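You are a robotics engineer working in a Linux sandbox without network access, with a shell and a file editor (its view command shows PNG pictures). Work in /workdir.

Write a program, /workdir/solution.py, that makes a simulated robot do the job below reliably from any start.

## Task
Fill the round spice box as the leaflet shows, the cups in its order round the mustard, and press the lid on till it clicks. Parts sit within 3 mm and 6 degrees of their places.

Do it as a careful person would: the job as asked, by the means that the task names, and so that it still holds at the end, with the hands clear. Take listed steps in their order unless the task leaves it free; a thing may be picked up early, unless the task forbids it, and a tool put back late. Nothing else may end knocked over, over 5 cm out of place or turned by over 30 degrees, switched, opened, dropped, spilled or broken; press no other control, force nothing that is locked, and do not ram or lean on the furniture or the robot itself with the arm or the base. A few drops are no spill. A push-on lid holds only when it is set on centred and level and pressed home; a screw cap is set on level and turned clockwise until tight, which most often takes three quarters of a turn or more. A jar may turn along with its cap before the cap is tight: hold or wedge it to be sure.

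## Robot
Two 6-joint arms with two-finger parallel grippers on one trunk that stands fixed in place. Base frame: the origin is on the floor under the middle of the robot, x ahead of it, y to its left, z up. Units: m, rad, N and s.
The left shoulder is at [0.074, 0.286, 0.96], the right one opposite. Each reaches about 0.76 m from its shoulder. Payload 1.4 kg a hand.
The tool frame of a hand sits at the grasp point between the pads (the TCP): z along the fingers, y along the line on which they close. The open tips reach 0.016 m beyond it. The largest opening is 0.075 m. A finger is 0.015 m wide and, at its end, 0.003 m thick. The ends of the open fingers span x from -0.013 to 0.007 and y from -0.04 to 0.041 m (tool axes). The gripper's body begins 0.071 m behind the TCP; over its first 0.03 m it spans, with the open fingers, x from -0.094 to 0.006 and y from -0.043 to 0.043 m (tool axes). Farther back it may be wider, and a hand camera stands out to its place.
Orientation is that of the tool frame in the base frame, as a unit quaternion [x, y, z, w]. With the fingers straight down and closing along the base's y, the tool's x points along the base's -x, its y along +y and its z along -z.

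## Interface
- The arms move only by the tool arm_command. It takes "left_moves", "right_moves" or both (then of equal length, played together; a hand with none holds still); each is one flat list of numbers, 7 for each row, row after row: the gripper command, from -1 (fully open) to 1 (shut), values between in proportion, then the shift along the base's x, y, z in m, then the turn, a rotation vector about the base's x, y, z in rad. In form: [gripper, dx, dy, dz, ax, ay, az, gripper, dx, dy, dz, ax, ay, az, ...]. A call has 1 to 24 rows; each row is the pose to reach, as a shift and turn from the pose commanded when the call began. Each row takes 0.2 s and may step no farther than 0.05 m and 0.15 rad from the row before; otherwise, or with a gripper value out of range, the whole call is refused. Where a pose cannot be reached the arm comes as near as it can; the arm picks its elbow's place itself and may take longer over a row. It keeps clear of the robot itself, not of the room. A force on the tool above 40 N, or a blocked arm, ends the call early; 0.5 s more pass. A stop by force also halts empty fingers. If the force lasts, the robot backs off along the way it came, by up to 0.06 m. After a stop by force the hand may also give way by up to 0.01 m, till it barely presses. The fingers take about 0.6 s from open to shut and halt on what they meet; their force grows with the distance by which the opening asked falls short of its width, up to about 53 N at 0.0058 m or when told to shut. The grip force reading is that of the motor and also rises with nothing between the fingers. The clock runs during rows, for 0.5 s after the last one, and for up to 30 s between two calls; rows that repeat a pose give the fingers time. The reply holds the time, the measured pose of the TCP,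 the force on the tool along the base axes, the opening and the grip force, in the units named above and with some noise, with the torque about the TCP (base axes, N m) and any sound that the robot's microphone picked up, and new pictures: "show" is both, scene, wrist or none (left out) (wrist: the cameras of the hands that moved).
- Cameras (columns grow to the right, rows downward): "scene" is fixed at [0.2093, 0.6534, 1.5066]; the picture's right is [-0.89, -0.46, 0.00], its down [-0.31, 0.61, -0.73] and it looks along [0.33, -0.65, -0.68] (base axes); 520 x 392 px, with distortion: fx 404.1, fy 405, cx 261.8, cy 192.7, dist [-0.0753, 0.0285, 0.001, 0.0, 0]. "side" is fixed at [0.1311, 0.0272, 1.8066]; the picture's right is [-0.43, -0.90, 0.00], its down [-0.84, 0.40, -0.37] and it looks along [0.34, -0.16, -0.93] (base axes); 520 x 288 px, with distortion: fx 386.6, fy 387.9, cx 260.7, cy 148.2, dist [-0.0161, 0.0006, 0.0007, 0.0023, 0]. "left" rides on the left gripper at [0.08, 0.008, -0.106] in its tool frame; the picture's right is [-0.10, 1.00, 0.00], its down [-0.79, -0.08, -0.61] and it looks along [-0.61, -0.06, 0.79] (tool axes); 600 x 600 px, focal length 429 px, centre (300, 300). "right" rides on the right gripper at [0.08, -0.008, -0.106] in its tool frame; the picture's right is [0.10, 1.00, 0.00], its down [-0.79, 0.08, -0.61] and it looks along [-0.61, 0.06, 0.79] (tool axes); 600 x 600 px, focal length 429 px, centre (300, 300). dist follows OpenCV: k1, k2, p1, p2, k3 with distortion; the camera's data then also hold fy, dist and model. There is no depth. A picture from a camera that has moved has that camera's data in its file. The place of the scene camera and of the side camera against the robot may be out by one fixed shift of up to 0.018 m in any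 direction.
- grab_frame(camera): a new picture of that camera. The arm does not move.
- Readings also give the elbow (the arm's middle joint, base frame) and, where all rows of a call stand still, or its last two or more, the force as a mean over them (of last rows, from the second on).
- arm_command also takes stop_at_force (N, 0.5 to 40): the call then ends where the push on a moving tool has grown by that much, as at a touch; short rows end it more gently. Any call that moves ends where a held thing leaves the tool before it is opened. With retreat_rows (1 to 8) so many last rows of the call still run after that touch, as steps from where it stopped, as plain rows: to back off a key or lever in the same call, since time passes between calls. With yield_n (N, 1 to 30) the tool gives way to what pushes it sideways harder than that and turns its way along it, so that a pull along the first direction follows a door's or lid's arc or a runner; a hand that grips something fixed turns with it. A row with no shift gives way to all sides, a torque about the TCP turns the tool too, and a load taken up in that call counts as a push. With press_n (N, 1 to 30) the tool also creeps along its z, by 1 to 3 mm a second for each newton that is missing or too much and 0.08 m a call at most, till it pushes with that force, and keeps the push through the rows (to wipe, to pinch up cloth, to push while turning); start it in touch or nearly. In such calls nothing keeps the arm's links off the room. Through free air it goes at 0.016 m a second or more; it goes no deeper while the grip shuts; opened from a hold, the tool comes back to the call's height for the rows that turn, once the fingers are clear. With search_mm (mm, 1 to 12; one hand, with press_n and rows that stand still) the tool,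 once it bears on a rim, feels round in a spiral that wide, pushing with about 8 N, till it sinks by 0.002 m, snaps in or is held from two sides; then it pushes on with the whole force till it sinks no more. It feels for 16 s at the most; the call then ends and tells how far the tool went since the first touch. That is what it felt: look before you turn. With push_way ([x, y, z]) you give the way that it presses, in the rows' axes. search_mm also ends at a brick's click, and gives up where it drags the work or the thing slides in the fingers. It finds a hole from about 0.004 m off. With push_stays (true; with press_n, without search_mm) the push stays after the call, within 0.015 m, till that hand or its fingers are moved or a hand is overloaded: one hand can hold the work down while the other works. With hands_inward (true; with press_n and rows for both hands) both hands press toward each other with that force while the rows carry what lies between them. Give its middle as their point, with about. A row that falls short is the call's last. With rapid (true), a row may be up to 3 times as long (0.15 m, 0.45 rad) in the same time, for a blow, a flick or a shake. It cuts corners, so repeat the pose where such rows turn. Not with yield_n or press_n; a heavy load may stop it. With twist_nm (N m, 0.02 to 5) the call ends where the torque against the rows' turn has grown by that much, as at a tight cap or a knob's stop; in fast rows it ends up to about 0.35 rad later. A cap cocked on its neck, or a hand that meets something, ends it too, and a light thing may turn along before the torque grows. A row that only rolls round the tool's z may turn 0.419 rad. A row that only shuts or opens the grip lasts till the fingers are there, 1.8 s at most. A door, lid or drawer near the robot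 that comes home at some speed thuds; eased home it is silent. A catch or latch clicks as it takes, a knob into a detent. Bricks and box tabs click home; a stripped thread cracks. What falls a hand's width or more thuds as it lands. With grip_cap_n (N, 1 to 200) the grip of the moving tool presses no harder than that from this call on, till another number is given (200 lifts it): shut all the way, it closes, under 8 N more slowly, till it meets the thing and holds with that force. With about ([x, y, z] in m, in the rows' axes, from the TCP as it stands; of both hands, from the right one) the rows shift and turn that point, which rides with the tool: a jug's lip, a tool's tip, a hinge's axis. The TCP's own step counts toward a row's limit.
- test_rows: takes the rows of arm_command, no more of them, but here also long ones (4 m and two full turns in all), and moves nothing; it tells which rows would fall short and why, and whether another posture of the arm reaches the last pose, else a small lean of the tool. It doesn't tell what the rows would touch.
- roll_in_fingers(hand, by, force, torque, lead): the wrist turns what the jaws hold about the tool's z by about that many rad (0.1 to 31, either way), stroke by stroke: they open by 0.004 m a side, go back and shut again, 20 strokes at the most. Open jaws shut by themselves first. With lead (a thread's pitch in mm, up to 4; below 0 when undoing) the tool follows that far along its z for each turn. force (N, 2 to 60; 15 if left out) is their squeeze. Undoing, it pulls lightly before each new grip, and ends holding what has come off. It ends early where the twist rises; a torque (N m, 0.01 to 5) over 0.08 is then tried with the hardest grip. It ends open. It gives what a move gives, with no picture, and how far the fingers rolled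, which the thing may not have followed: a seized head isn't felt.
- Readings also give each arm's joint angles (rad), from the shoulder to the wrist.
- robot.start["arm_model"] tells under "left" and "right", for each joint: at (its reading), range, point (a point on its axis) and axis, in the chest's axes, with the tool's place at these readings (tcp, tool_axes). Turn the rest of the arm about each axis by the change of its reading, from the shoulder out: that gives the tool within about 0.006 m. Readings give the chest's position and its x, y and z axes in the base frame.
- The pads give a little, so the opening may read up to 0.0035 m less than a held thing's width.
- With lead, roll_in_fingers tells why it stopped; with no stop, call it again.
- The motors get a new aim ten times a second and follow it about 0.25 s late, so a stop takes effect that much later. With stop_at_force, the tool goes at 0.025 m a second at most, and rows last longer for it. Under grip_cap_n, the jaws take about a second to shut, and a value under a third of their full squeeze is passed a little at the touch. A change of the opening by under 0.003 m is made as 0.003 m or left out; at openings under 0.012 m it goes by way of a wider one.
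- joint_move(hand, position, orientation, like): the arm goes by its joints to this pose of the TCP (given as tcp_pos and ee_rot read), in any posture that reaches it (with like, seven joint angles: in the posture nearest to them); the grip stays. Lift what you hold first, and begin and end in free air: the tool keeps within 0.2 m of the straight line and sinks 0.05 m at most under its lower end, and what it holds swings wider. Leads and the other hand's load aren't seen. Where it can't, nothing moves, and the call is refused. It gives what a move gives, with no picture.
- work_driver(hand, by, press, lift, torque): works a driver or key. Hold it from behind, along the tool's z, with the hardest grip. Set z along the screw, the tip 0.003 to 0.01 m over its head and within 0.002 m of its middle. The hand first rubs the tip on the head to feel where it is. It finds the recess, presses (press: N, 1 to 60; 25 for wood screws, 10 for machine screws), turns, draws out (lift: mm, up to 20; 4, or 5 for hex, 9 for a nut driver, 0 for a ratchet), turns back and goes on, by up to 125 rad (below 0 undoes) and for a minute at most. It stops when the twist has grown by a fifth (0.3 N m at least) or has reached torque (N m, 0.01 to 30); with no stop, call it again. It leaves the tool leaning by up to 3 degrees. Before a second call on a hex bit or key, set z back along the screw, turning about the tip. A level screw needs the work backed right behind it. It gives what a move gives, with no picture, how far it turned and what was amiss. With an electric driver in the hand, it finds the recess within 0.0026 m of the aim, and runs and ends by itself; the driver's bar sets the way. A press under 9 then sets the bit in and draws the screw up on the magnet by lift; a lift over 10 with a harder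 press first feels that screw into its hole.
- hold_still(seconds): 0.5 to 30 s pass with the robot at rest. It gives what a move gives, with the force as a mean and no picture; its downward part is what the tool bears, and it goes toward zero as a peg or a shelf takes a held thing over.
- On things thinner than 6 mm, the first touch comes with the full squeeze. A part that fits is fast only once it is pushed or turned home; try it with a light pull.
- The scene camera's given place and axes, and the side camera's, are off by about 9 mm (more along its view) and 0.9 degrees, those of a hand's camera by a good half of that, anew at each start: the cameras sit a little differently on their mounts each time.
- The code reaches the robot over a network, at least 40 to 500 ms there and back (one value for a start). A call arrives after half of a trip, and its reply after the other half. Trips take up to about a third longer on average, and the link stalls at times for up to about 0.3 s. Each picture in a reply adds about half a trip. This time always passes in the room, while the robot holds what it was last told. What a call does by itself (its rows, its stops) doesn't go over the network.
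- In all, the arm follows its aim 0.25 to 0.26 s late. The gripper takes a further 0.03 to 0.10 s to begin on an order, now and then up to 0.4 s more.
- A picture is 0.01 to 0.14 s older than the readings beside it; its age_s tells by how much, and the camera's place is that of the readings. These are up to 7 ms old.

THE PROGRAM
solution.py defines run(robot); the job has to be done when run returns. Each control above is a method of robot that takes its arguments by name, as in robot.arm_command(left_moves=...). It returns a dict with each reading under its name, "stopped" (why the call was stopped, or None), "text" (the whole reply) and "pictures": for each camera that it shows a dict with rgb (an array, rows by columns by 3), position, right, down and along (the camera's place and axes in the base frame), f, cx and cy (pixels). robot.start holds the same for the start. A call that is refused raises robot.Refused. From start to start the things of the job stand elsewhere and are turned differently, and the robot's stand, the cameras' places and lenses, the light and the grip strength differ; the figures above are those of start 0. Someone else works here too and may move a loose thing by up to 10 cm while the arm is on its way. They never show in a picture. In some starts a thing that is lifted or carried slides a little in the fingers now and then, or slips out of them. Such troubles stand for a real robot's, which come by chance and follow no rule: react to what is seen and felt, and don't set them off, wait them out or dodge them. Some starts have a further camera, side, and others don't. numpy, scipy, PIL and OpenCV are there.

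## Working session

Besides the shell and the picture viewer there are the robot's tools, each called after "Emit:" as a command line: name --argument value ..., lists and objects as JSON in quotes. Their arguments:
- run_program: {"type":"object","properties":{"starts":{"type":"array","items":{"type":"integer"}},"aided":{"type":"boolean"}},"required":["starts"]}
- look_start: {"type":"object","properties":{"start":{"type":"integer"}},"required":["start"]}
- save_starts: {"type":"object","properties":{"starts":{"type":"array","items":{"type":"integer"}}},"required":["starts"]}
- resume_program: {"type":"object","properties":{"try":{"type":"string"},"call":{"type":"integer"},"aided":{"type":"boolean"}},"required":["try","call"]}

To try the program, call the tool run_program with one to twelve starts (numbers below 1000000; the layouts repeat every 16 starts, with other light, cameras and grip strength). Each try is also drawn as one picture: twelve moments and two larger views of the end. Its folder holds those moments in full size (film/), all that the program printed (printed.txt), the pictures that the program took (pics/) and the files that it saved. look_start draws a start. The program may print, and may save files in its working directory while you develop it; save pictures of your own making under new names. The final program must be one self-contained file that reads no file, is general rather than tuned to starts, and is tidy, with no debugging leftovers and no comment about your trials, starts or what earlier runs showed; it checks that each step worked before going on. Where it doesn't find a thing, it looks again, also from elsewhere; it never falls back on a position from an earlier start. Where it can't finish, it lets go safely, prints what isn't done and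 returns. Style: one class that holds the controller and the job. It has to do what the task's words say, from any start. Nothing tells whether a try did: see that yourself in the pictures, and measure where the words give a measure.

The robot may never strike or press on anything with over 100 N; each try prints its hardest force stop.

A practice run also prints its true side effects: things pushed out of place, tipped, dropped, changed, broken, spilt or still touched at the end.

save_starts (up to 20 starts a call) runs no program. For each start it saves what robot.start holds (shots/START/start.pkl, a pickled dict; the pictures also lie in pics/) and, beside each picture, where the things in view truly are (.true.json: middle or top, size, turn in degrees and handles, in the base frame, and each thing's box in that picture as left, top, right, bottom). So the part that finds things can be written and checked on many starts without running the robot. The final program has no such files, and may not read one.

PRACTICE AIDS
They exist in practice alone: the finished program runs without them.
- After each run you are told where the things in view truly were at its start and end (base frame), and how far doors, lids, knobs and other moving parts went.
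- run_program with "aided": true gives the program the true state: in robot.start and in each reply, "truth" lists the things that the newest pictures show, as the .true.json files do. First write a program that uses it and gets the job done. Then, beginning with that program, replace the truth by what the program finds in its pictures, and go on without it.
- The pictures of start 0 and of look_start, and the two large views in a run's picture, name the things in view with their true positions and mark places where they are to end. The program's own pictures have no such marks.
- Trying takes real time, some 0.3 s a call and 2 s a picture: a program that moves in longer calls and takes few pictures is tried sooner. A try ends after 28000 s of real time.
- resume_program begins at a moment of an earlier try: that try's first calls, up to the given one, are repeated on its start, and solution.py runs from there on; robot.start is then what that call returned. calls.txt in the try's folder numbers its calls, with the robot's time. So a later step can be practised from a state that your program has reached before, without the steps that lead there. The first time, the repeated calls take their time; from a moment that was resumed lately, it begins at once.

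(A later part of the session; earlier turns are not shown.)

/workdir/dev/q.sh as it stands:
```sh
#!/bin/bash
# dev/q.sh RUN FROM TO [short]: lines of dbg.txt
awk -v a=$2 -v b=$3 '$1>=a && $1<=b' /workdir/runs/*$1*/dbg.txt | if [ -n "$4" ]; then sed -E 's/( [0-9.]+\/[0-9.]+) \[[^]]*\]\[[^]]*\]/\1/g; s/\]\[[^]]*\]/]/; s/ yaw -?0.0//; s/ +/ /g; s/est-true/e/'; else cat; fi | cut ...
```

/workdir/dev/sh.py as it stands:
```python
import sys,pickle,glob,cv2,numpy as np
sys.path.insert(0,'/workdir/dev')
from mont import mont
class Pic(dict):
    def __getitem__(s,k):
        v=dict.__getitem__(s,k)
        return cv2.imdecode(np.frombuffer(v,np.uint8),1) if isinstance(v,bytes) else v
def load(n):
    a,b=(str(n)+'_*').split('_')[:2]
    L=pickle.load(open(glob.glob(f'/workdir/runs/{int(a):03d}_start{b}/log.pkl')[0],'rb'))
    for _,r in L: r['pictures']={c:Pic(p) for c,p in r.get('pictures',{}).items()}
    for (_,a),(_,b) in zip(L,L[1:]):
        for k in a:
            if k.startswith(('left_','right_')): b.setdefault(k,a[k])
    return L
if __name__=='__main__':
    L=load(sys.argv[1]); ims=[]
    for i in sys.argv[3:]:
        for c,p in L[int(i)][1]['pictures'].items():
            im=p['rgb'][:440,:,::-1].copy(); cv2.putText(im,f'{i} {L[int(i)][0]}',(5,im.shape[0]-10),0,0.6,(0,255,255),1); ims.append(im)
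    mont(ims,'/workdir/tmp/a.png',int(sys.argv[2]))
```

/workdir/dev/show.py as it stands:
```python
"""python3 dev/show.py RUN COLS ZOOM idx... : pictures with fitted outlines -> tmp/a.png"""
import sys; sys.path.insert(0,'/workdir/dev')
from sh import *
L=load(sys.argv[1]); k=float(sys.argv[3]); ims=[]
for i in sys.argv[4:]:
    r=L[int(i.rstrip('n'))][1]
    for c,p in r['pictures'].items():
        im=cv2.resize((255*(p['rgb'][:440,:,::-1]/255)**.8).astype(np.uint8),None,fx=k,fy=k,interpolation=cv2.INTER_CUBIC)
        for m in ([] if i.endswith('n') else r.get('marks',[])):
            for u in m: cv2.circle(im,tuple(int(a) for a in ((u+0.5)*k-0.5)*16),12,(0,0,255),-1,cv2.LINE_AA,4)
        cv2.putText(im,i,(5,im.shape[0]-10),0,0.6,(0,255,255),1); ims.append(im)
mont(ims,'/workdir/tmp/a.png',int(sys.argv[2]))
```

```bash
cd /workdir; tail -12 runs/035_start310/printed.txt | cut -c1-200; for r in runs/035_*; do echo "== $r"; grep -E 'NUDGE|FAILED|LOST|!!|try [2-9]| cal ' $r/dbg.txt | grep -v heard | sed -E 's/ t [0-9.]+$//' | cut -c1-130 | head -24; done
```

```text
== runs/035_start304
22 cal right 0.7835 [0.0 -1.7 2.1 0.1 1.2 -1.1] [-3.4 13.7 -3.4 -6.0 -1.8 -1.1] [80.6 -1.7 -104.6]
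290 cal left 0.7836 [0.0 -0.3 0.2 -1.3 -0.5 -1.1] [-13.2 9.8 2.0 -0.7 -2.4 -1.3] [76.3 13.0 -102.6]
== runs/035_start305
22 cal right 0.7825 [0.0 -0.3 0.6 2.6 2.1 1.0] [-11.5 3.9 -2.6 -6.6 0.8 0.5] [77.0 -9.1 -98.3]
76 LOST  musta 0.21/1.00 [0.0 -0.2 -0.2][-0.0 -0.0 -0.0]
76 LOST  musta 0.22/1.00 [-0.2 -0.1 -0.4][-0.4 -0.9 -0.0]
76 STEER FAILED
83 PICK mustard try 2 [450.2 -303.3 782.3]
314 cal left 0.7832 [-0.0 -2.0 1.4 -3.8 3.1 -3.5] [3.7 31.6 14.7 7.0 -3.2 -2.7] [73.7 6.3 -104.3]
== runs/035_start308
22 cal right 0.7807 [-0.0 -0.9 1.2 -0.8 0.7 2.3] [-6.7 10.8 0.6 -3.3 -0.4 -1.7] [86.1 -8.6 -109.2]
56 LOST  box 0.18/0.93 [0.1 -0.3 0.2][0.0 -0.0 -0.0]
201 NUDGE turmeric try 1 [-1.4 -0.3 -0.0]
263 NUDGE chana dal try 1 [1.6 1.3 -0.0]
364 cal left 0.7790 [-0.0 -0.1 0.8 -1.9 -2.0 0.9] [-6.6 9.4 6.6 7.3 3.6 -0.9] [78.3 4.6 -108.2]
534 PICK first stick try 2 [464.8 -27.0 795.9]
== runs/035_start309
22 cal right 0.7774 [-0.0 -0.1 1.0 1.2 -0.2 -2.1] [-9.5 2.6 0.5 3.1 -3.8 0.3] [82.4 -7.7 -103.6]
199 NUDGE turmeric try 1 [-0.9 -1.3 -0.0]
268 !! stopped in row 5 (right hand): the held thing left the tool; the commanded pose is now the measured one [] F [-2.3, 0.2, 0.
273 PICK fennel try 2 [477.8 -373.9 777.0]
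318 !! stopped in row 4 (right hand): the held thing left the tool; the commanded pose is now the measured one [] F [3.6, -0.3, 0.
324 PICK cumin try 2 [392.9 -379.0 777.3]
348 NUDGE fennel try 2 [2.0 0.6 0.0]
392 cal left 0.7849 [0.0 -0.6 0.3 0.3 -0.7 2.7] [-8.6 9.4 -0.0 -3.7 -5.9 1.0] [80.1 8.8 -105.0]
== runs/035_start310
22 cal right 0.7826 [0.0 0.5 -0.9 3.4 -0.4 0.6] [-22.7 1.9 1.2 -7.4 -2.8 -0.6] [82.1 -4.1 -112.8]
309 NUDGE turmeric try 1 [0.9 1.1 -0.0]
== runs/035_start311
22 cal right 0.7872 [0.0 -1.8 1.1 0.3 1.4 -2.4] [2.5 17.0 -2.1 -9.1 -5.5 -1.6] [79.5 -13.3 -107.5]
211 NUDGE chana dal try 1 [-1.4 -0.2 -0.0]
255 !! stopped in row 6 (right hand): the held thing left the tool; the commanded pose is now the measured one [] F [-4.6, 0.9, -1
260 PICK fennel try 2 [490.1 -455.5 788.2]
343 cal left 0.7740 [-0.0 0.6 0.7 -0.4 1.6 1.3] [-13.1 5.7 10.7 15.7 -3.3 -1.5] [81.4 5.5 -101.8]
== runs/035_start312
22 cal right 0.7911 [-0.0 2.3 -7.7 -1.4 -0.9 1.5] [-22.5 12.4 17.4 -15.1 6.2 -1.0] [87.6 -11.7 -108.9]
93 NUDGE mustard try 1 [-1.2 -1.4 -0.0]
352 cal left 0.7812 [0.0 0.2 0.3 0.5 -0.9 -0.1] [-10.5 2.9 0.2 0.0 -2.5 -2.1] [81.1 9.5 -105.1]
362 !! None ['left hand out of reach, approached as far as the arm can: row 1 (row 1: joint 6 at its end (1 is at the shoulder); s
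== runs/035_start313
22 cal right 0.7802 [-0.0 -0.9 0.9 -2.7 -0.9 0.9] [-5.6 16.4 4.8 -3.1 0.6 -1.4] [81.4 -5.7 -110.7]
277 cal left 0.7859 [-0.0 -0.3 0.1 3.6 1.7 0.2] [-12.5 5.4 -4.2 -11.4 -8.3 2.8] [78.1 7.9 -108.9]
351 PICK plate try 2 [406.9 -22.6 804.3]
534 LOST  lid 0.27/0.62 [-5.7 -0.7 -2.6][-1.3 -0.2 -0.0]
534 STEER FAILED
547 PICK lid try 2 [570.7 304.8 755.3]
568 LOST  lid 0.31/0.61 [-3.3 -2.0 -1.4][-0.3 -0.5 -0.0]
568 STEER FAILED
581 PICK lid try 3 [569.5 303.7 755.3]
600 LOST  lid 0.30/0.63 [-2.7 -1.1 -2.1][-0.1 -0.7 -0.0]
600 STEER FAILED
613 PICK lid try 4 [570.3 304.3 755.3]
629 LOST  lid 0.31/0.62 [-7.0 -0.7 -2.1][-0.7 -0.6 -0.0]
629 STEER FAILED
642 PICK lid try 5 [569.4 302.9 755.5]
664 LOST  lid 0.31/0.61 [-5.0 0.4 -4.0][-1.0 -0.3 -0.0]
664 STEER FAILED
677 PICK lid try 6 [568.1 302.0 755.4]
694 LOST  lid 0.33/0.69 [3.2 -2.2 -5.2][-0.8 0.3 0.0]
694 STEER FAILED
707 PICK lid try 7 [565.0 299.5 755.4]
726 LOST  lid 0.20/0.61 [0.4 -0.6 0.5][0.4 -0.3 -0.0]
726 STEER FAILED
739 PICK lid try 8 [562.5 296.7 755.3]
== runs/035_start314
22 cal right 0.7860 [-0.0 -1.4 0.7 -0.4 -0.1 -2.5] [-5.6 10.0 -3.0 -9.1 -8.1 -1.4] [83.5 -5.2 -107.2]
200 NUDGE chana dal try 1 [-1.8 0.4 -0.0]
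251 NUDGE fennel try 1 [0.6 -1.6 0.0]
326 cal left 0.7916 [-0.0 -0.9 -0.2 3.5 -3.6 -0.3] [-0.3 7.8 -8.9 -20.4 -9.6 2.2] [88.8 10.2 -108.3]
== runs/035_start315
22 cal right 0.7835 [0.0 0.5 -2.4 -2.4 0.6 0.5] [-12.0 10.9 8.8 -6.3 1.1 -1.6] [79.7 -0.5 -106.0]
95 NUDGE mustard try 1 [-0.9 -1.8 -0.0]
319 cal left 0.7911 [-0.0 -0.8 0.0 5.0 -0.8 -2.9] [-1.3 13.7 -5.5 -16.7 -12.4 1.5] [85.5 9.9 -105.0]
454 LOST  first 0.44/0.54 [-0.0 0.2 0.0][0.0 -0.0 0.1]
454 STEER FAILED
469 PICK first stick try 2 [584.4 -297.0 757.2]
== runs/035_start317
22 cal right 0.7823 [0.0 -1.2 1.7 0.0 -0.8 -2.7] [-2.3 12.1 -1.2 -2.7 0.7 -0.7] [79.9 -11.3 -102.2]
56 LOST  box 0.17/0.90 [-0.1 0.0 0.7][0.1 0.1 0.0]
101 NUDGE mustard try 1 [1.8 1.6 0.0]
193 NUDGE mustard try 2 [-1.5 0.9 -0.0]
239 NUDGE turmeric try 1 [-0.9 -1.1 -0.0]
303 NUDGE chilli try 1 [-1.4 0.3 0.0]
387 NUDGE urad dal try 1 [-1.0 3.1 0.0]
425 cal left 0.7886 [-0.0 -2.2 2.1 0.4 0.2 3.8] [6.4 18.0 -7.4 -13.8 -6.3 0.6] [75.7 10.4 -103.3]
== runs/035_start318
24 cal right 0.7809 [-0.0 0.2 -0.2 2.3 -0.8 -0.7] [-5.0 4.3 -0.9 -5.3 -3.4 -1.6] [84.7 -4.9 -102.6]
125 NUDGE mustard try 1 [1.0 1.1 0.0]
141 NUDGE mustard try 2 [-1.7 0.6 0.0]
167 NUDGE urad dal try 1 [-3.2 0.1 0.0]
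329 NUDGE turmeric try 1 [-0.7 1.6 -0.0]
346 NUDGE turmeric try 2 [-1.8 -1.1 -0.0]
368 NUDGE fennel try 1 [-3.5 -0.1 -0.0]
415 NUDGE urad dal try 2 [-2.1 2.6 0.0]
439 NUDGE fennel try 2 [2.3 -0.6 -0.0]
488 cal left 0.7907 [-0.0 -3.0 2.0 1.4 1.7 0.8] [11.8 37.7 4.4 -8.9 -12.9 -1.5] [78.2 8.3 -103.4]
```

```bash
cd /workdir; ls -la runs/035_start310 | cut -c1-100; tail -4 runs/035_start310/calls.txt; tail -5 runs/035_start310/dbg.txt | cut -c1-150; ls runs/035_start310/pics | tail -3; echo; dev/q.sh 035_start312 350 370 | cut -c1-300;  grep '!!' runs/035_start312/dbg.txt | cut -c1-400; echo; dev/q.sh 035_start313 277 352 s | cut -c1-110;  dev/q.sh 035_start313 510 570 | cut -c1-170; python3 dev/show.py 35_313 3 1 530 534 568 600 694 726 2>&1 | cut -c1-200; free -m; df -h /workdir | tail -1
```

```text
total 1300
drwxr-xr-x  4 agent agent    4096 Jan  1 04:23 .
drwxr-xr-x 68 agent agent    4096 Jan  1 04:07 ..
-rw-r--r--  1 agent agent    8236 Jan  1  1970 calls.txt
-rw-r--r--  1 agent agent   13278 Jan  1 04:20 dbg.txt
drwxr-xr-x  2 agent agent    4096 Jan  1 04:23 film
-rw-r--r--  1 agent agent 1206205 Jan  1  1970 film.png
drwxr-xr-x  2 agent agent   12288 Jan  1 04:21 pics
-rw-r--r--  1 agent agent       0 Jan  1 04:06 printed.txt
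-rw-r--r--  1 agent agent   68579 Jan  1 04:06 solution.py
352 684.5 s arm_command
353 684.7 s grab_frame
354 689.0 s arm_command
355 689.1 s grab_frame
332   packed chilli True [-0.0 0.0 0.0][-0.0 0.0 -0.4] 
332   packed turmeric True [-0.6 0.6 -0.0][0.0 0.0 -0.4] 
332   packed chana dal True [0.0 -0.1 -0.0][-0.0 -0.0 -0.4] 
332   packed fennel True [1.1 -0.5 0.0][-0.0 -0.0 -0.4] 
332   packed cumin True [0.7 0.6 0.0][-0.0 -0.0 -0.5] 
397_left.png
399_left.json
399_left.png

352 cal left 0.7812 [0.0 0.2 0.3 0.5 -0.9 -0.1] [-10.5 2.9 0.2 0.0 -2.5 -2.1] [81.1 9.5 -105.1]
354 notice box 0 False 0.34 0.33 0.32 0.31 0.30 0.29
356 notice box 0 False 0.37 0.37 0.34 0.33 0.32 0.31 0.31
358 notice box 1 True 0.88 0.46 0.39 0.37 0.37 0.35 0.29
360 notice box 1 True 0.86 0.64 0.62 0.61 0.34 0.32 0.32
362 !! None ['left hand out of reach, approached as far as the arm can: row 1 (row 1: joint 6 at its end (1 is at the shoulder); short by 0.005 m and 0.07 rad)'] F [1.4, -0.6, 0.7] op 0.0751
363 END real 1059 s, sim 731 s {'mustard': 2, 'plate': 0, 'spoon': 0, 'first stick': 0, 'second stick': 0, 'lid': 0}
362 !! None ['left hand out of reach, approached as far as the arm can: row 1 (row 1: joint 6 at its end (1 is at the shoulder); short by 0.005 m and 0.07 rad)'] F [1.4, -0.6, 0.7] op 0.0751

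277 cal left 0.7859 [-0.0 -0.3 0.1 3.6 1.7 0.2] [-12.5 5.4 -4.2 -11.4 -8.3 2.8] [78.1 7.9 -108.9]
279 notice box 1 True 0.63 0.41 0.40 0.38 0.36
281 notice lid 1 True 0.95 0.94 0.94 0.94 0.36 0.31
283 notice lid 1 True 0.94 0.94 0.93 0.93 0.75 0.43 0.24
283 PACK ('plate',)
286 notice plate 0 False 0.30 0.29 0.29 0.28 0.28
288 notice plate 0 False 0.33 0.30 0.29
290 notice plate 0 False 0.25 0.23
293 notice plate 0 False 0.34 0.33 0.32 0.31 0.30 0.29
295 notice plate 0 False 0.28 0.28 0.27 0.26 0.26 0.24
297 notice plate 0 False 0.40 0.39 0.37 0.33 0.33
299 notice plate 0 False 0.40 0.39 0.37 0.35 0.32 0.31
302 notice plate 0 False 0.21 0.21 0.20
304 notice plate 1 True 0.83 0.83 0.83 0.61 0.61 0.45
306 notice plate 1 True 0.91 0.80 0.77 0.49 0.46 0.42 0.41
306 PICK plate try 1 [413.4 179.5 766.9] t 726.4
306 plan op 0.034 tilt 5 lean -0 leeway 139.6
309 at [-0.6 -1.5 41.6] plate 0.89/0.82 Fz 0
311 at [-1.4 -2.2 18.9] plate 0.89/0.78 Fz -1
313 at [-0.1 -1.3 21.0] plate 0.88/0.78 Fz 1
315 at [-0.2 -0.6 0.5] plate 0.84/0.77 Fz 0
317 fingers 0 0.0189 35.3
324 at [-1.1 -0.1 19.3] plate 0.48/0.65 box 0.76/0.20 Fz -0
326 at [2.9 -4.6 17.1] plate 0.55/0.66 box 0.85/0.17 Fz 2
328 at [0.6 -9.6 15.2] plate 0.59/0.70 box 0.84/0.11 Fz 5
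330 at [-1.1 -6.5 10.4] plate 0.66/0.73 box 0.87/0.11 Fz 4
332 at [2.0 -1.3 5.8] plate 0.76/0.75 box 0.88/0.12 Fz 2
334 at [1.1 1.9 1.5] plate 0.80/0.74 box 0.88/0.11 Fz 0
336 at [0.8 1.9 0.5] plate 0.76/0.74 box 0.90/0.11 Fz 2
338 at [1.0 2.0 2.1] plate 0.82/0.74 box 0.87/0.11 Fz 2
340 at [1.2 2.0 1.9] plate 0.81/0.74 box 0.86/0.11 Fz 1
342 at [1.0 1.8 1.2] plate 0.80/0.74 box 0.89/0.11 Fz 2
344 fingers 0.034 0.0339 0.1
348 notice plate 1 True 0.84 0.83 0.57 0.45 0.42 0.41 0.36
348 notice plate 1 True 0.84 0.82 0.52 0.43 0.40 0.36 0.34
348 packed plate False [-2.1 -0.6 -0.0] 
351 notice plate 1 True 0.83 0.82 0.72 0.46 0.44 0.43 0.41
351 PICK plate try 2 [406.9 -22.6 804.3] t 831.7
351 plan op 0.034 tilt 5 lean -1 leeway 29.1
511 notice plate 1 True 0.85 0.85 0.57 0.52 0.46 0.41 0.38
511 notice spoon 1 True 0.98 0.98 0.68 0.66 0.65 0.63 0.61
511 notice second stick 2 True 0.92 0.92 0.91 0.91 0.89 0.88 0.88
511   packed spoon True [1.2 0.8 0.0][-0.0 -0.0 1.3] 
511   packed first stick True [-0.4 0.3 -0.0][-0.0 -0.0 0.4] 
511   packed second stick True [-0.3 0.2 0.0][0.0 0.0 -0.1] 
513 notice plate 1 True 0.88 0.87 0.57 0.50 0.45 0.42 0.37
513 notice plate 1 True 0.88 0.87 0.57 0.50 0.47 0.43 0.36
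513   packed plate True [0.4 1.5 0.0][0.0 -0.0 -1.0] 
516 notice lid 1 True 0.95 0.95 0.95 0.95 0.95 0.48 0.27
516 PICK lid try 1 [571.8 306.7 755.4] t 1279.9
516   plan op 0.05 tilt 10 lean -0 leeway 19.6
519   at [-1.3 2.2 40.1][0.1 0.2 0.1]  lid 0.94/0.67 [0.2 -2.2 0.4][0.0 -0.1 0.0]  Fz 0
521   at [-0.0 0.4 18.7][0.1 0.0 0.1]  lid 0.95/0.69 [-0.6 0.1 -0.7][0.0 -0.1 0.0]  Fz 0
523   at [1.2 0.2 2.9][0.1 -0.1 0.2]  lid 0.92/0.69 [-0.1 0.4 0.1][-0.1 -0.1 -0.0]  Fz -0
525   at [-0.4 -0.2 -1.0][-0.0 0.3 -0.1]  lid 0.95/0.70 [-0.3 -0.5 -0.0][0.0 -0.0 0.0]  Fz 1
527 fingers 0 0.0252 41.2
534 LOST  lid 0.27/0.62 [-5.7 -0.7 -2.6][-1.3 -0.2 -0.0]
534 STEER FAILED
540 fingers 0.04 0.0403 0.0
544 notice plate 1 True 0.84 0.84 0.84 0.49 0.49 0.45 0.34
544 notice plate 1 True 0.84 0.84 0.84 0.50 0.50 0.44 0.34
544   packed plate True [1.3 1.4 0.1][-0.0 -0.0 -1.0] 
547 notice lid 1 True 0.94 0.94 0.93 0.93 0.93 0.48 0.43
547 PICK lid try 2 [570.7 304.8 755.3] t 1381.2
547   plan op 0.05 tilt 10 lean -0 leeway 20.4
550   at [-0.4 0.9 40.6][-0.1 -0.0 -0.1]  lid 0.95/0.67 [0.4 -1.3 0.5][0.1 -0.0 0.0]  Fz 1
552   at [1.2 0.6 21.2][0.1 -0.2 -0.3]  lid 0.95/0.68 [-0.4 -0.5 -0.9][-0.1 -0.1 -0.0]  Fz 0
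554   at [1.5 0.5 4.6][0.2 -0.2 -0.0]  lid 0.95/0.69 [-0.5 0.5 -0.3][-0.0 -0.1 -0.0]  Fz 1
556   at [-0.7 -0.2 -2.2][-0.1 0.2 0.2]  lid 0.94/0.71 [0.3 0.4 0.5][-0.0 -0.1 -0.0]  Fz -0
558   at [0.3 -0.2 0.9][-0.0 -0.1 0.1]  lid 0.93/0.70 [-0.2 -0.0 0.1][0.1 0.1 0.0]  Fz 0
560 fingers 0 0.0252 40.8
568 LOST  lid 0.31/0.61 [-3.3 -2.0 -1.4][-0.3 -0.5 -0.0]
568 STEER FAILED
               total        used        free      shared  buff/cache   available
Mem:            3984         402        3415          13         402        3582
Swap:              0           0           0
/dev/vda        252G  9.8G   72G  12% /
```

View /workdir/tmp/a.png

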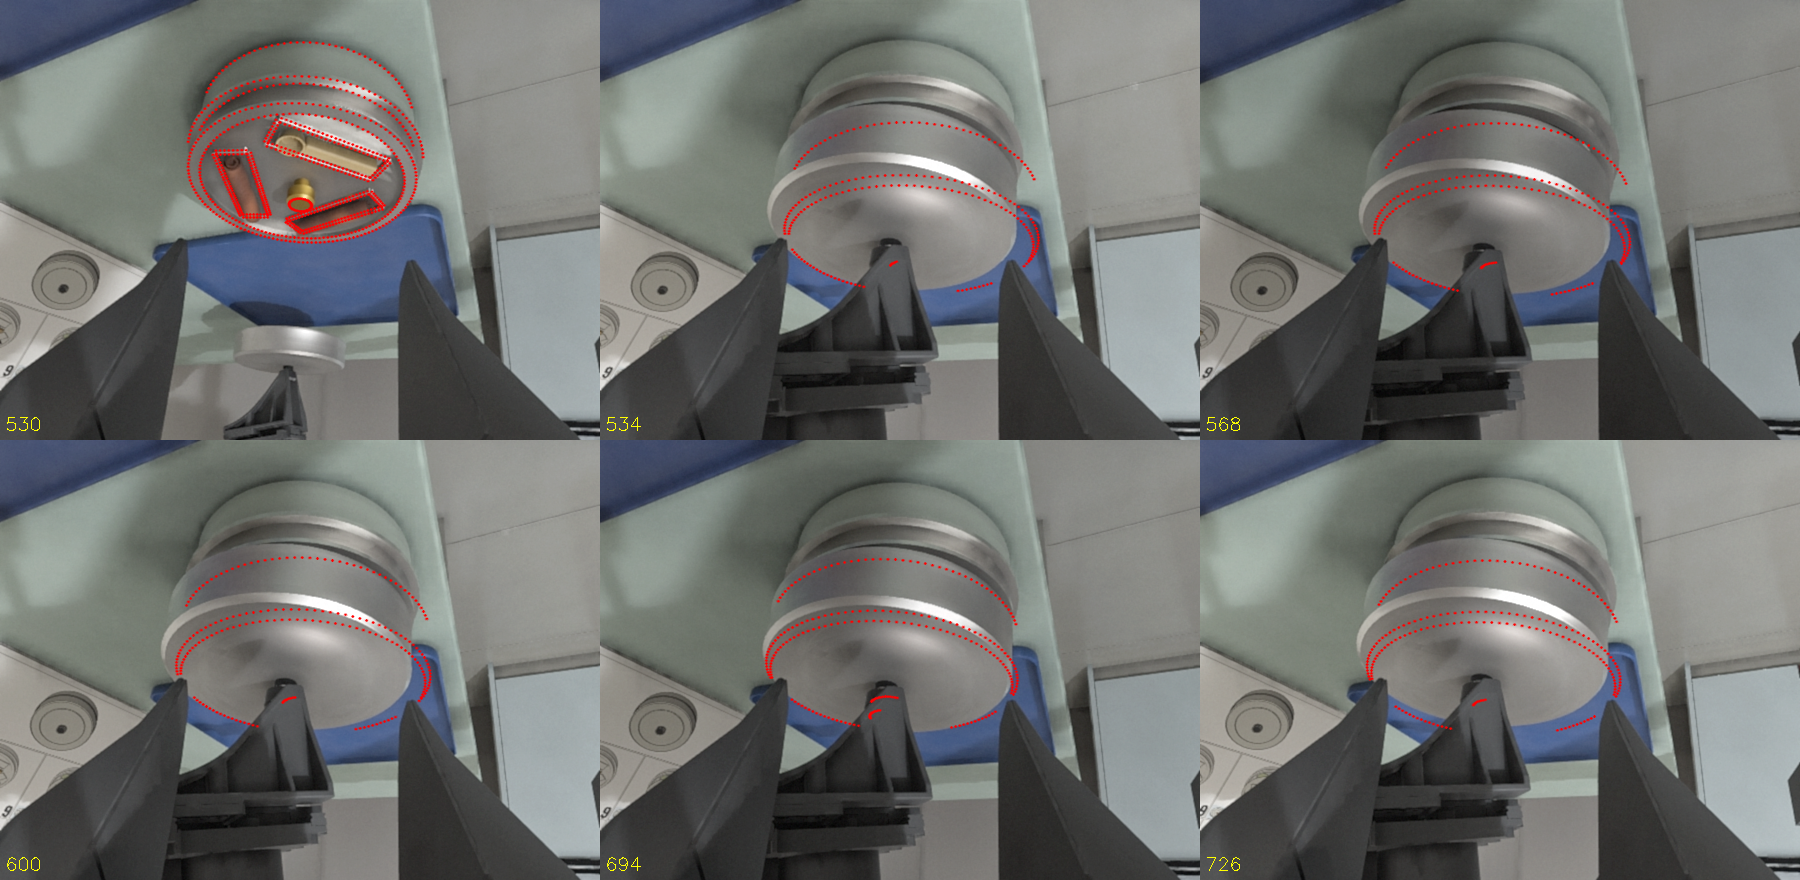

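View /workdir/tmp/a.png

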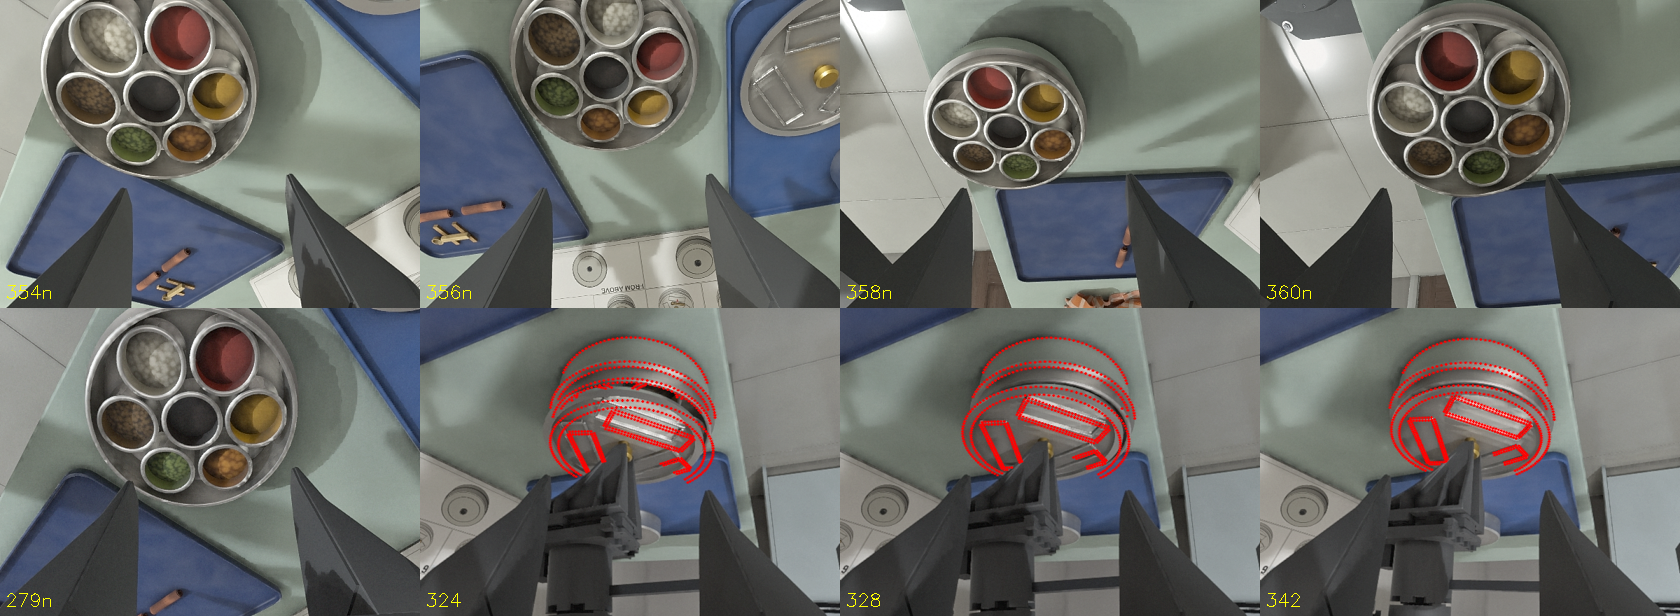

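```bash
cd /workdir && wc -l src/*.py && cat src/a_geo.py
```

```text
  240 src/a_geo.py
  170 src/b1_vis.py
  232 src/b2_shapes.py
   42 src/b3_cal.py
   46 src/b4_plan.py
  512 src/c_job.py
 1242 total
"""Fill the round spice box as its leaflet shows and press the lid on.

Each arm first calibrates its joints and its camera on the round things in view. Every part is then
picked, measured in the fingers and steered to its place by the hand camera, and checked there.
Poses are 4 x 4 matrices in the base frame; lengths are in metres.
"""
from itertools import product
from types import SimpleNamespace

import cv2
import numpy as np
from numpy.linalg import inv, norm
from scipy.optimize import least_squares
from scipy.spatial.transform import Rotation

DEG = np.pi / 180
X, Y, Z = np.eye(3)
SQUARE = ((-1, -1), (1, -1), (1, 1), (-1, 1), (-1, -1))

# The leaflet: the cups clockwise round the mustard, and the spoon's slot over the last of them.
RING = ("urad dal", "chilli", "turmeric", "chana dal", "fennel", "cumin")
CUPS = ("mustard",) + RING
STICKS = ("first stick", "second stick")
RING_RADIUS, SLOT_RADIUS = 0.0505, 0.042

# The parts. Cups, box and plate have their origin in the middle of their rim; the x of box and plate
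# points to the last cup and the spoon's slot. The lid has its origin in the middle of its lower edge.
# Sticks and spoon have theirs in their middle, with x along them, toward the spoon's bowl.
CUP_RADIUS, CUP_INSIDE, CUP_BODY, CUP_HEIGHT = 0.0241, 0.0204, 0.023, 0.036
BOX_RADIUS, BOX_INSIDE, BOX_HEIGHT = 0.0796, 0.076, 0.048
PLATE_RADIUS, PLATE_FLOOR = 0.0795, -0.0047
LID_RADIUS = 0.084
TRAY_FLOOR = 0.004
WORKTOP = 0.75  # a usual table's height, which serves until the table is measured

# The spices beside the steel of their cups, as logarithms: red, red over green, green over blue.
COLOURS = {"mustard": (-1.26, 0.03, 0.0), "urad dal": (-0.11, 0.02, 0.08), "chilli": (-0.31, 0.74, 0.05),
           "turmeric": (-0.27, 0.26, 0.81), "chana dal": (-0.24, 0.36, 0.49), "fennel": (-0.5, -0.14, 0.41),
           "cumin": (-0.58, 0.15, 0.19)}
BRASS, CINNAMON = (0.11, 0.28), (0.37, 0.15)

# A finger's outline in the hand's picture, in tool axes; y counts outward from the pad.
FINGER_OUTLINE = np.array([(-0.026, 0, -0.0136), (-0.005, 0, 0.0138), (0.0063, 0, 0.015),
                           (0.006, 0.0028, 0.016), (0.006, 0.0084, -0.011), (0.006, 0.0186, -0.036)])
FINGER_ROOT = np.array([(0.006, 0.027, -0.058), (-0.09, 0.027, -0.058), (-0.09, 0, -0.058)])
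WIDE_OPEN = 0.075
CAMERAS = {"left": (0.08, 0.008, -0.106), "right": (0.08, -0.008, -0.106)}
PAD = np.array((-0.001, 0, 0.010))  # where the fingers take hold, in tool axes
SIGHT = np.array((0, -0.25, 0.968))  # the line of sight past the fingers, in camera axes
JOINTS = [0, 1, 3, 4, 5, 6]
JOINT_LAG = np.array([0.0022, 0.005, 0.002, 0.0025, 0.003, 0.002])

# Ways to look at a point: heading, tilt and lean of the hand in degrees, and the camera's distance.
SURVEY = ((80, 0, -10, 0.24), (45, 15, 10, 0.22), (0, -8, 0, 0.3), (0, 25, 0, 0.26), (-45, 15, -10, 0.22),
          (-80, 0, 10, 0.24), (0, 0, 20, 0.2), (0, 10, 0, 0.17), (0, 0, -20, 0.2))
NEAR, WATCH = (0, 0, 0, 0.25), (25, 33, 0, 0.32)

# How far a pose is in doubt: along x, y and z, and about them.
LOOSE = (0.006, 0.006, 0.004, 0.03, 0.03, 0.1)
LEANING = (0.004, 0.004, 0.004, 0.2, 0.2, 0.1)
LYING = (0.006, 0.006, 0.001, 0.004, 0.004, 0.1)
LEVEL = (0.004, 0.004, 0.003, 0.004, 0.004, 0.03)
SLIDING = (0.004, 0.004, 0.00002, 0.0002, 0.0002, 0.03)
HELD = (0.002, 0.002, 0.002, 0.02, 0.02, 0.02)


def turn(vector):
    """The pose that turns by a rotation vector."""
    pose = np.eye(4)
    pose[:3, :3] = cv2.Rodrigues(np.asarray(vector, float))[0]
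    return pose


def shift(vector):
    """The pose that shifts by a vector."""
    pose = np.eye(4)
    pose[:3, 3] = vector
    return pose


def origin(pose):
    return pose[:3, 3].copy()


def placed(pose, point):
    """The pose with its origin moved to the point."""
    return shift(point - origin(pose)) @ pose


def levelled(pose):
    return placed(turn(Z * bearing(pose[:3, 0])), origin(pose))


def nudged(pose, change):
    """The pose shifted by change[:3] and turned about its origin by change[3:]."""
    return placed(turn(change[3:]) @ pose, origin(pose) + change[:3])


def difference(goal, pose):
    """The change that nudges the pose to the goal."""
    rotation = Rotation.from_matrix(goal[:3, :3] @ pose[:3, :3].T)
    return np.r_[origin(goal) - origin(pose), rotation.as_rotvec()]


def apply(pose, points):
    return np.asarray(points) @ pose[:3, :3].T + pose[:3, 3]


def unit(vectors):
    return vectors / (norm(vectors, axis=-1, keepdims=True) + 1e-12)


def bearing(vector):
    return np.arctan2(vector[1], vector[0])


def toward(angle):
    return np.stack([np.cos(angle), np.sin(angle), np.zeros_like(angle)], -1)


def wrapped(angle, period=2 * np.pi):
    return (angle + period / 2) % period - period / 2


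def hand_down(heading, tilt, lean=0.0):
    """Fingers down and camera behind; tilted toward the heading, then leant about it."""
    return turn(Z * heading) @ turn(X * lean) @ turn(Y * (np.pi - tilt))


def read_tool(reading, hand):
    """The tool's pose as the motors tell it."""
    return placed(turn(Rotation.from_quat(reading[hand + "_ee_rot"]).as_rotvec()), reading[hand + "_tcp_pos"])


def read_camera(picture):
    axes = np.array([picture["right"], picture["down"], picture["along"]]).T
    return placed(turn(Rotation.from_matrix(axes).as_rotvec()), picture["position"])


def read_arm(start, hand):
    """An arm's dimensions, from the robot's own model of it, and its state."""
    model, chest = start["arm_model"][hand], np.array(start["chest position"])
    points = np.array(model["point"])[JOINTS] + chest
    axes = unit(np.array(model["axis"])[JOINTS])
    tool = shift(np.array(model["tcp"]) + chest)
    tool[:3, :3] = Rotation.from_matrix(np.array(model["tool_axes"]).T).as_matrix()
    wrist = points[5] + axes[5] * ((points[4] - points[5]) @ axes[5])
    arm = SimpleNamespace(
        points=points, axes=axes, tool=tool, at=np.array(model["at"])[JOINTS],
        limits=np.array(model["range"])[JOINTS], wrist=apply(inv(tool), wrist),
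        shoulder=norm((points[1] - points[0])[:2]), upper=norm(points[2] - points[1]),
        fore=norm(points[3] - points[2]), link=norm(wrist - points[3]), sign=np.ones(6), zero=np.zeros(6),
        hand=hand, mount=inv(read_tool(start, hand)) @ read_camera(start["pictures"][hand]),
        stand=np.eye(4), offsets=np.zeros(6), gains=np.zeros(6), middle=np.zeros(6),
        command=read_tool(start, hand), sag=np.zeros(6), leading=False, opening=WIDE_OPEN, steel=np.zeros(3), load=None)
    angles = joints_for(arm, tool)[0]
    arm.sign = np.sign(joints_for(arm, tool_at(arm, arm.at + 0.02))[0] - angles)
    arm.zero = arm.at - arm.sign * angles
    return arm


def tool_at(arm, joints):
    """Forward kinematics."""
    pose = np.eye(4)
    for point, axis, angle in zip(arm.points, arm.axes, joints - arm.at):
        link = turn(axis * angle)
        link[:3, 3] = point - link[:3, :3] @ point
        pose = pose @ link
    return pose @ arm.tool


def joints_for(arm, pose):
    """Inverse kinematics, elbow up: the joint angles, and how much reach is to spare."""
    wrist = apply(pose, arm.wrist) - arm.points[0]
    swing = bearing(wrist)
    out, side, along = toward(swing), toward(swing + np.pi / 2), pose[:3, 2]
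    pitch = np.arctan2(along @ out, along[2]) % (2 * np.pi)
    ahead = wrist @ out - arm.shoulder - arm.link * np.sin(pitch)
    up = wrist[2] + arm.points[0, 2] - arm.points[1, 2] - arm.link * np.cos(pitch)
    span = np.hypot(ahead, up)
    elbow = np.arccos(np.clip((span ** 2 - arm.upper ** 2 - arm.fore ** 2) / (2 * arm.upper * arm.fore), -1, 1))
    shoulder = np.arctan2(ahead, up) - np.arctan2(arm.fore * np.sin(elbow), arm.upper + arm.fore * np.cos(elbow))
    roll = np.arctan2(side @ pose[:3, 0], side @ pose[:3, 1])
    angles = np.array([swing, shoulder, elbow, pitch - shoulder - elbow, np.arcsin(along @ side), roll])
    return arm.zero + arm.sign * angles, arm.upper + arm.fore - span


def true_tool(arm, joints):
    """Where the tool truly is when the joints read these angles."""
    return arm.stand @ tool_at(arm, joints + arm.offsets + arm.gains * (joints - arm.middle))


def readings_for(arm, pose):
    """The angles that the joints read when the tool truly is at this pose."""
    angles = joints_for(arm, inv(arm.stand) @ pose)[0]
    return (angles - arm.offsets + arm.gains * arm.middle) / (1 + arm.gains)


def leeway(arm, pose):
    """About how far the pose is from being out of the arm's reach."""
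    angles = readings_for(arm, pose)
    room = np.minimum(angles - arm.limits[:, 0], arm.limits[:, 1] - angles).min()
    return min(joints_for(arm, inv(arm.stand) @ pose)[1] - 0.008, 0.15 * (room - 0.04))


def first_in_reach(arm, poses, height=0.04):
    """The first of the poses that the arm reaches well, also this high above it; or else the last."""
    return next((pose for pose in poses if leeway(arm, shift(height * Z) @ pose) > 0.005), poses[-1])


def pulled_in(arm, pose):
    """The pose, tilted a little and then drawn toward the arm's foot, as far as it takes to reach it."""
    for step in range(150):
        inward = (arm.points[0] - origin(pose)) * (1, 1, 0)
        if leeway(arm, pose) >= 0 or norm(inward) < 0.25:
            break
        if step < 6:
            pose = nudged(pose, np.r_[0, 0, 0, 0.5 * DEG * np.cross(Z, unit(inward))])
        else:
            pose = shift(0.002 * unit(inward)) @ pose
    return pose


def path(arm, start, goal, pace):
    """The joint angles that lead straight from these to a pose, turning the way round that the wrist can go.

    Near its full stretch the arm keeps to the line only if the elbow goes slowly.
    """
    first, turns = true_tool(arm, start), readings_for(arm, goal) - start
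    spin = turns[0] - turns[5]
    spin += wrapped(bearing(goal[:3, 1]) - bearing(first[:3, 1]) - spin)
    change = difference(placed(turn(-spin * Z) @ goal, origin(goal)), first)
    count = int(max(norm(change[:3]) / pace, (abs(spin) + norm(change[3:])) / 0.115)) + 1
    steps = [start]
    for share in np.arange(1, count + 1) / count:
        pose = nudged(nudged(first, change * share), np.r_[0, 0, 0, spin * share * Z])
        ends = np.array([steps.pop(), readings_for(arm, pulled_in(arm, pose))])
        stretch = 1 / np.maximum(abs(ends - arm.zero)[:, 2], 0.25)
        steps.extend(np.linspace(*ends, int(np.ptp(stretch) / 0.09) + 2))
    return steps[1:]
```

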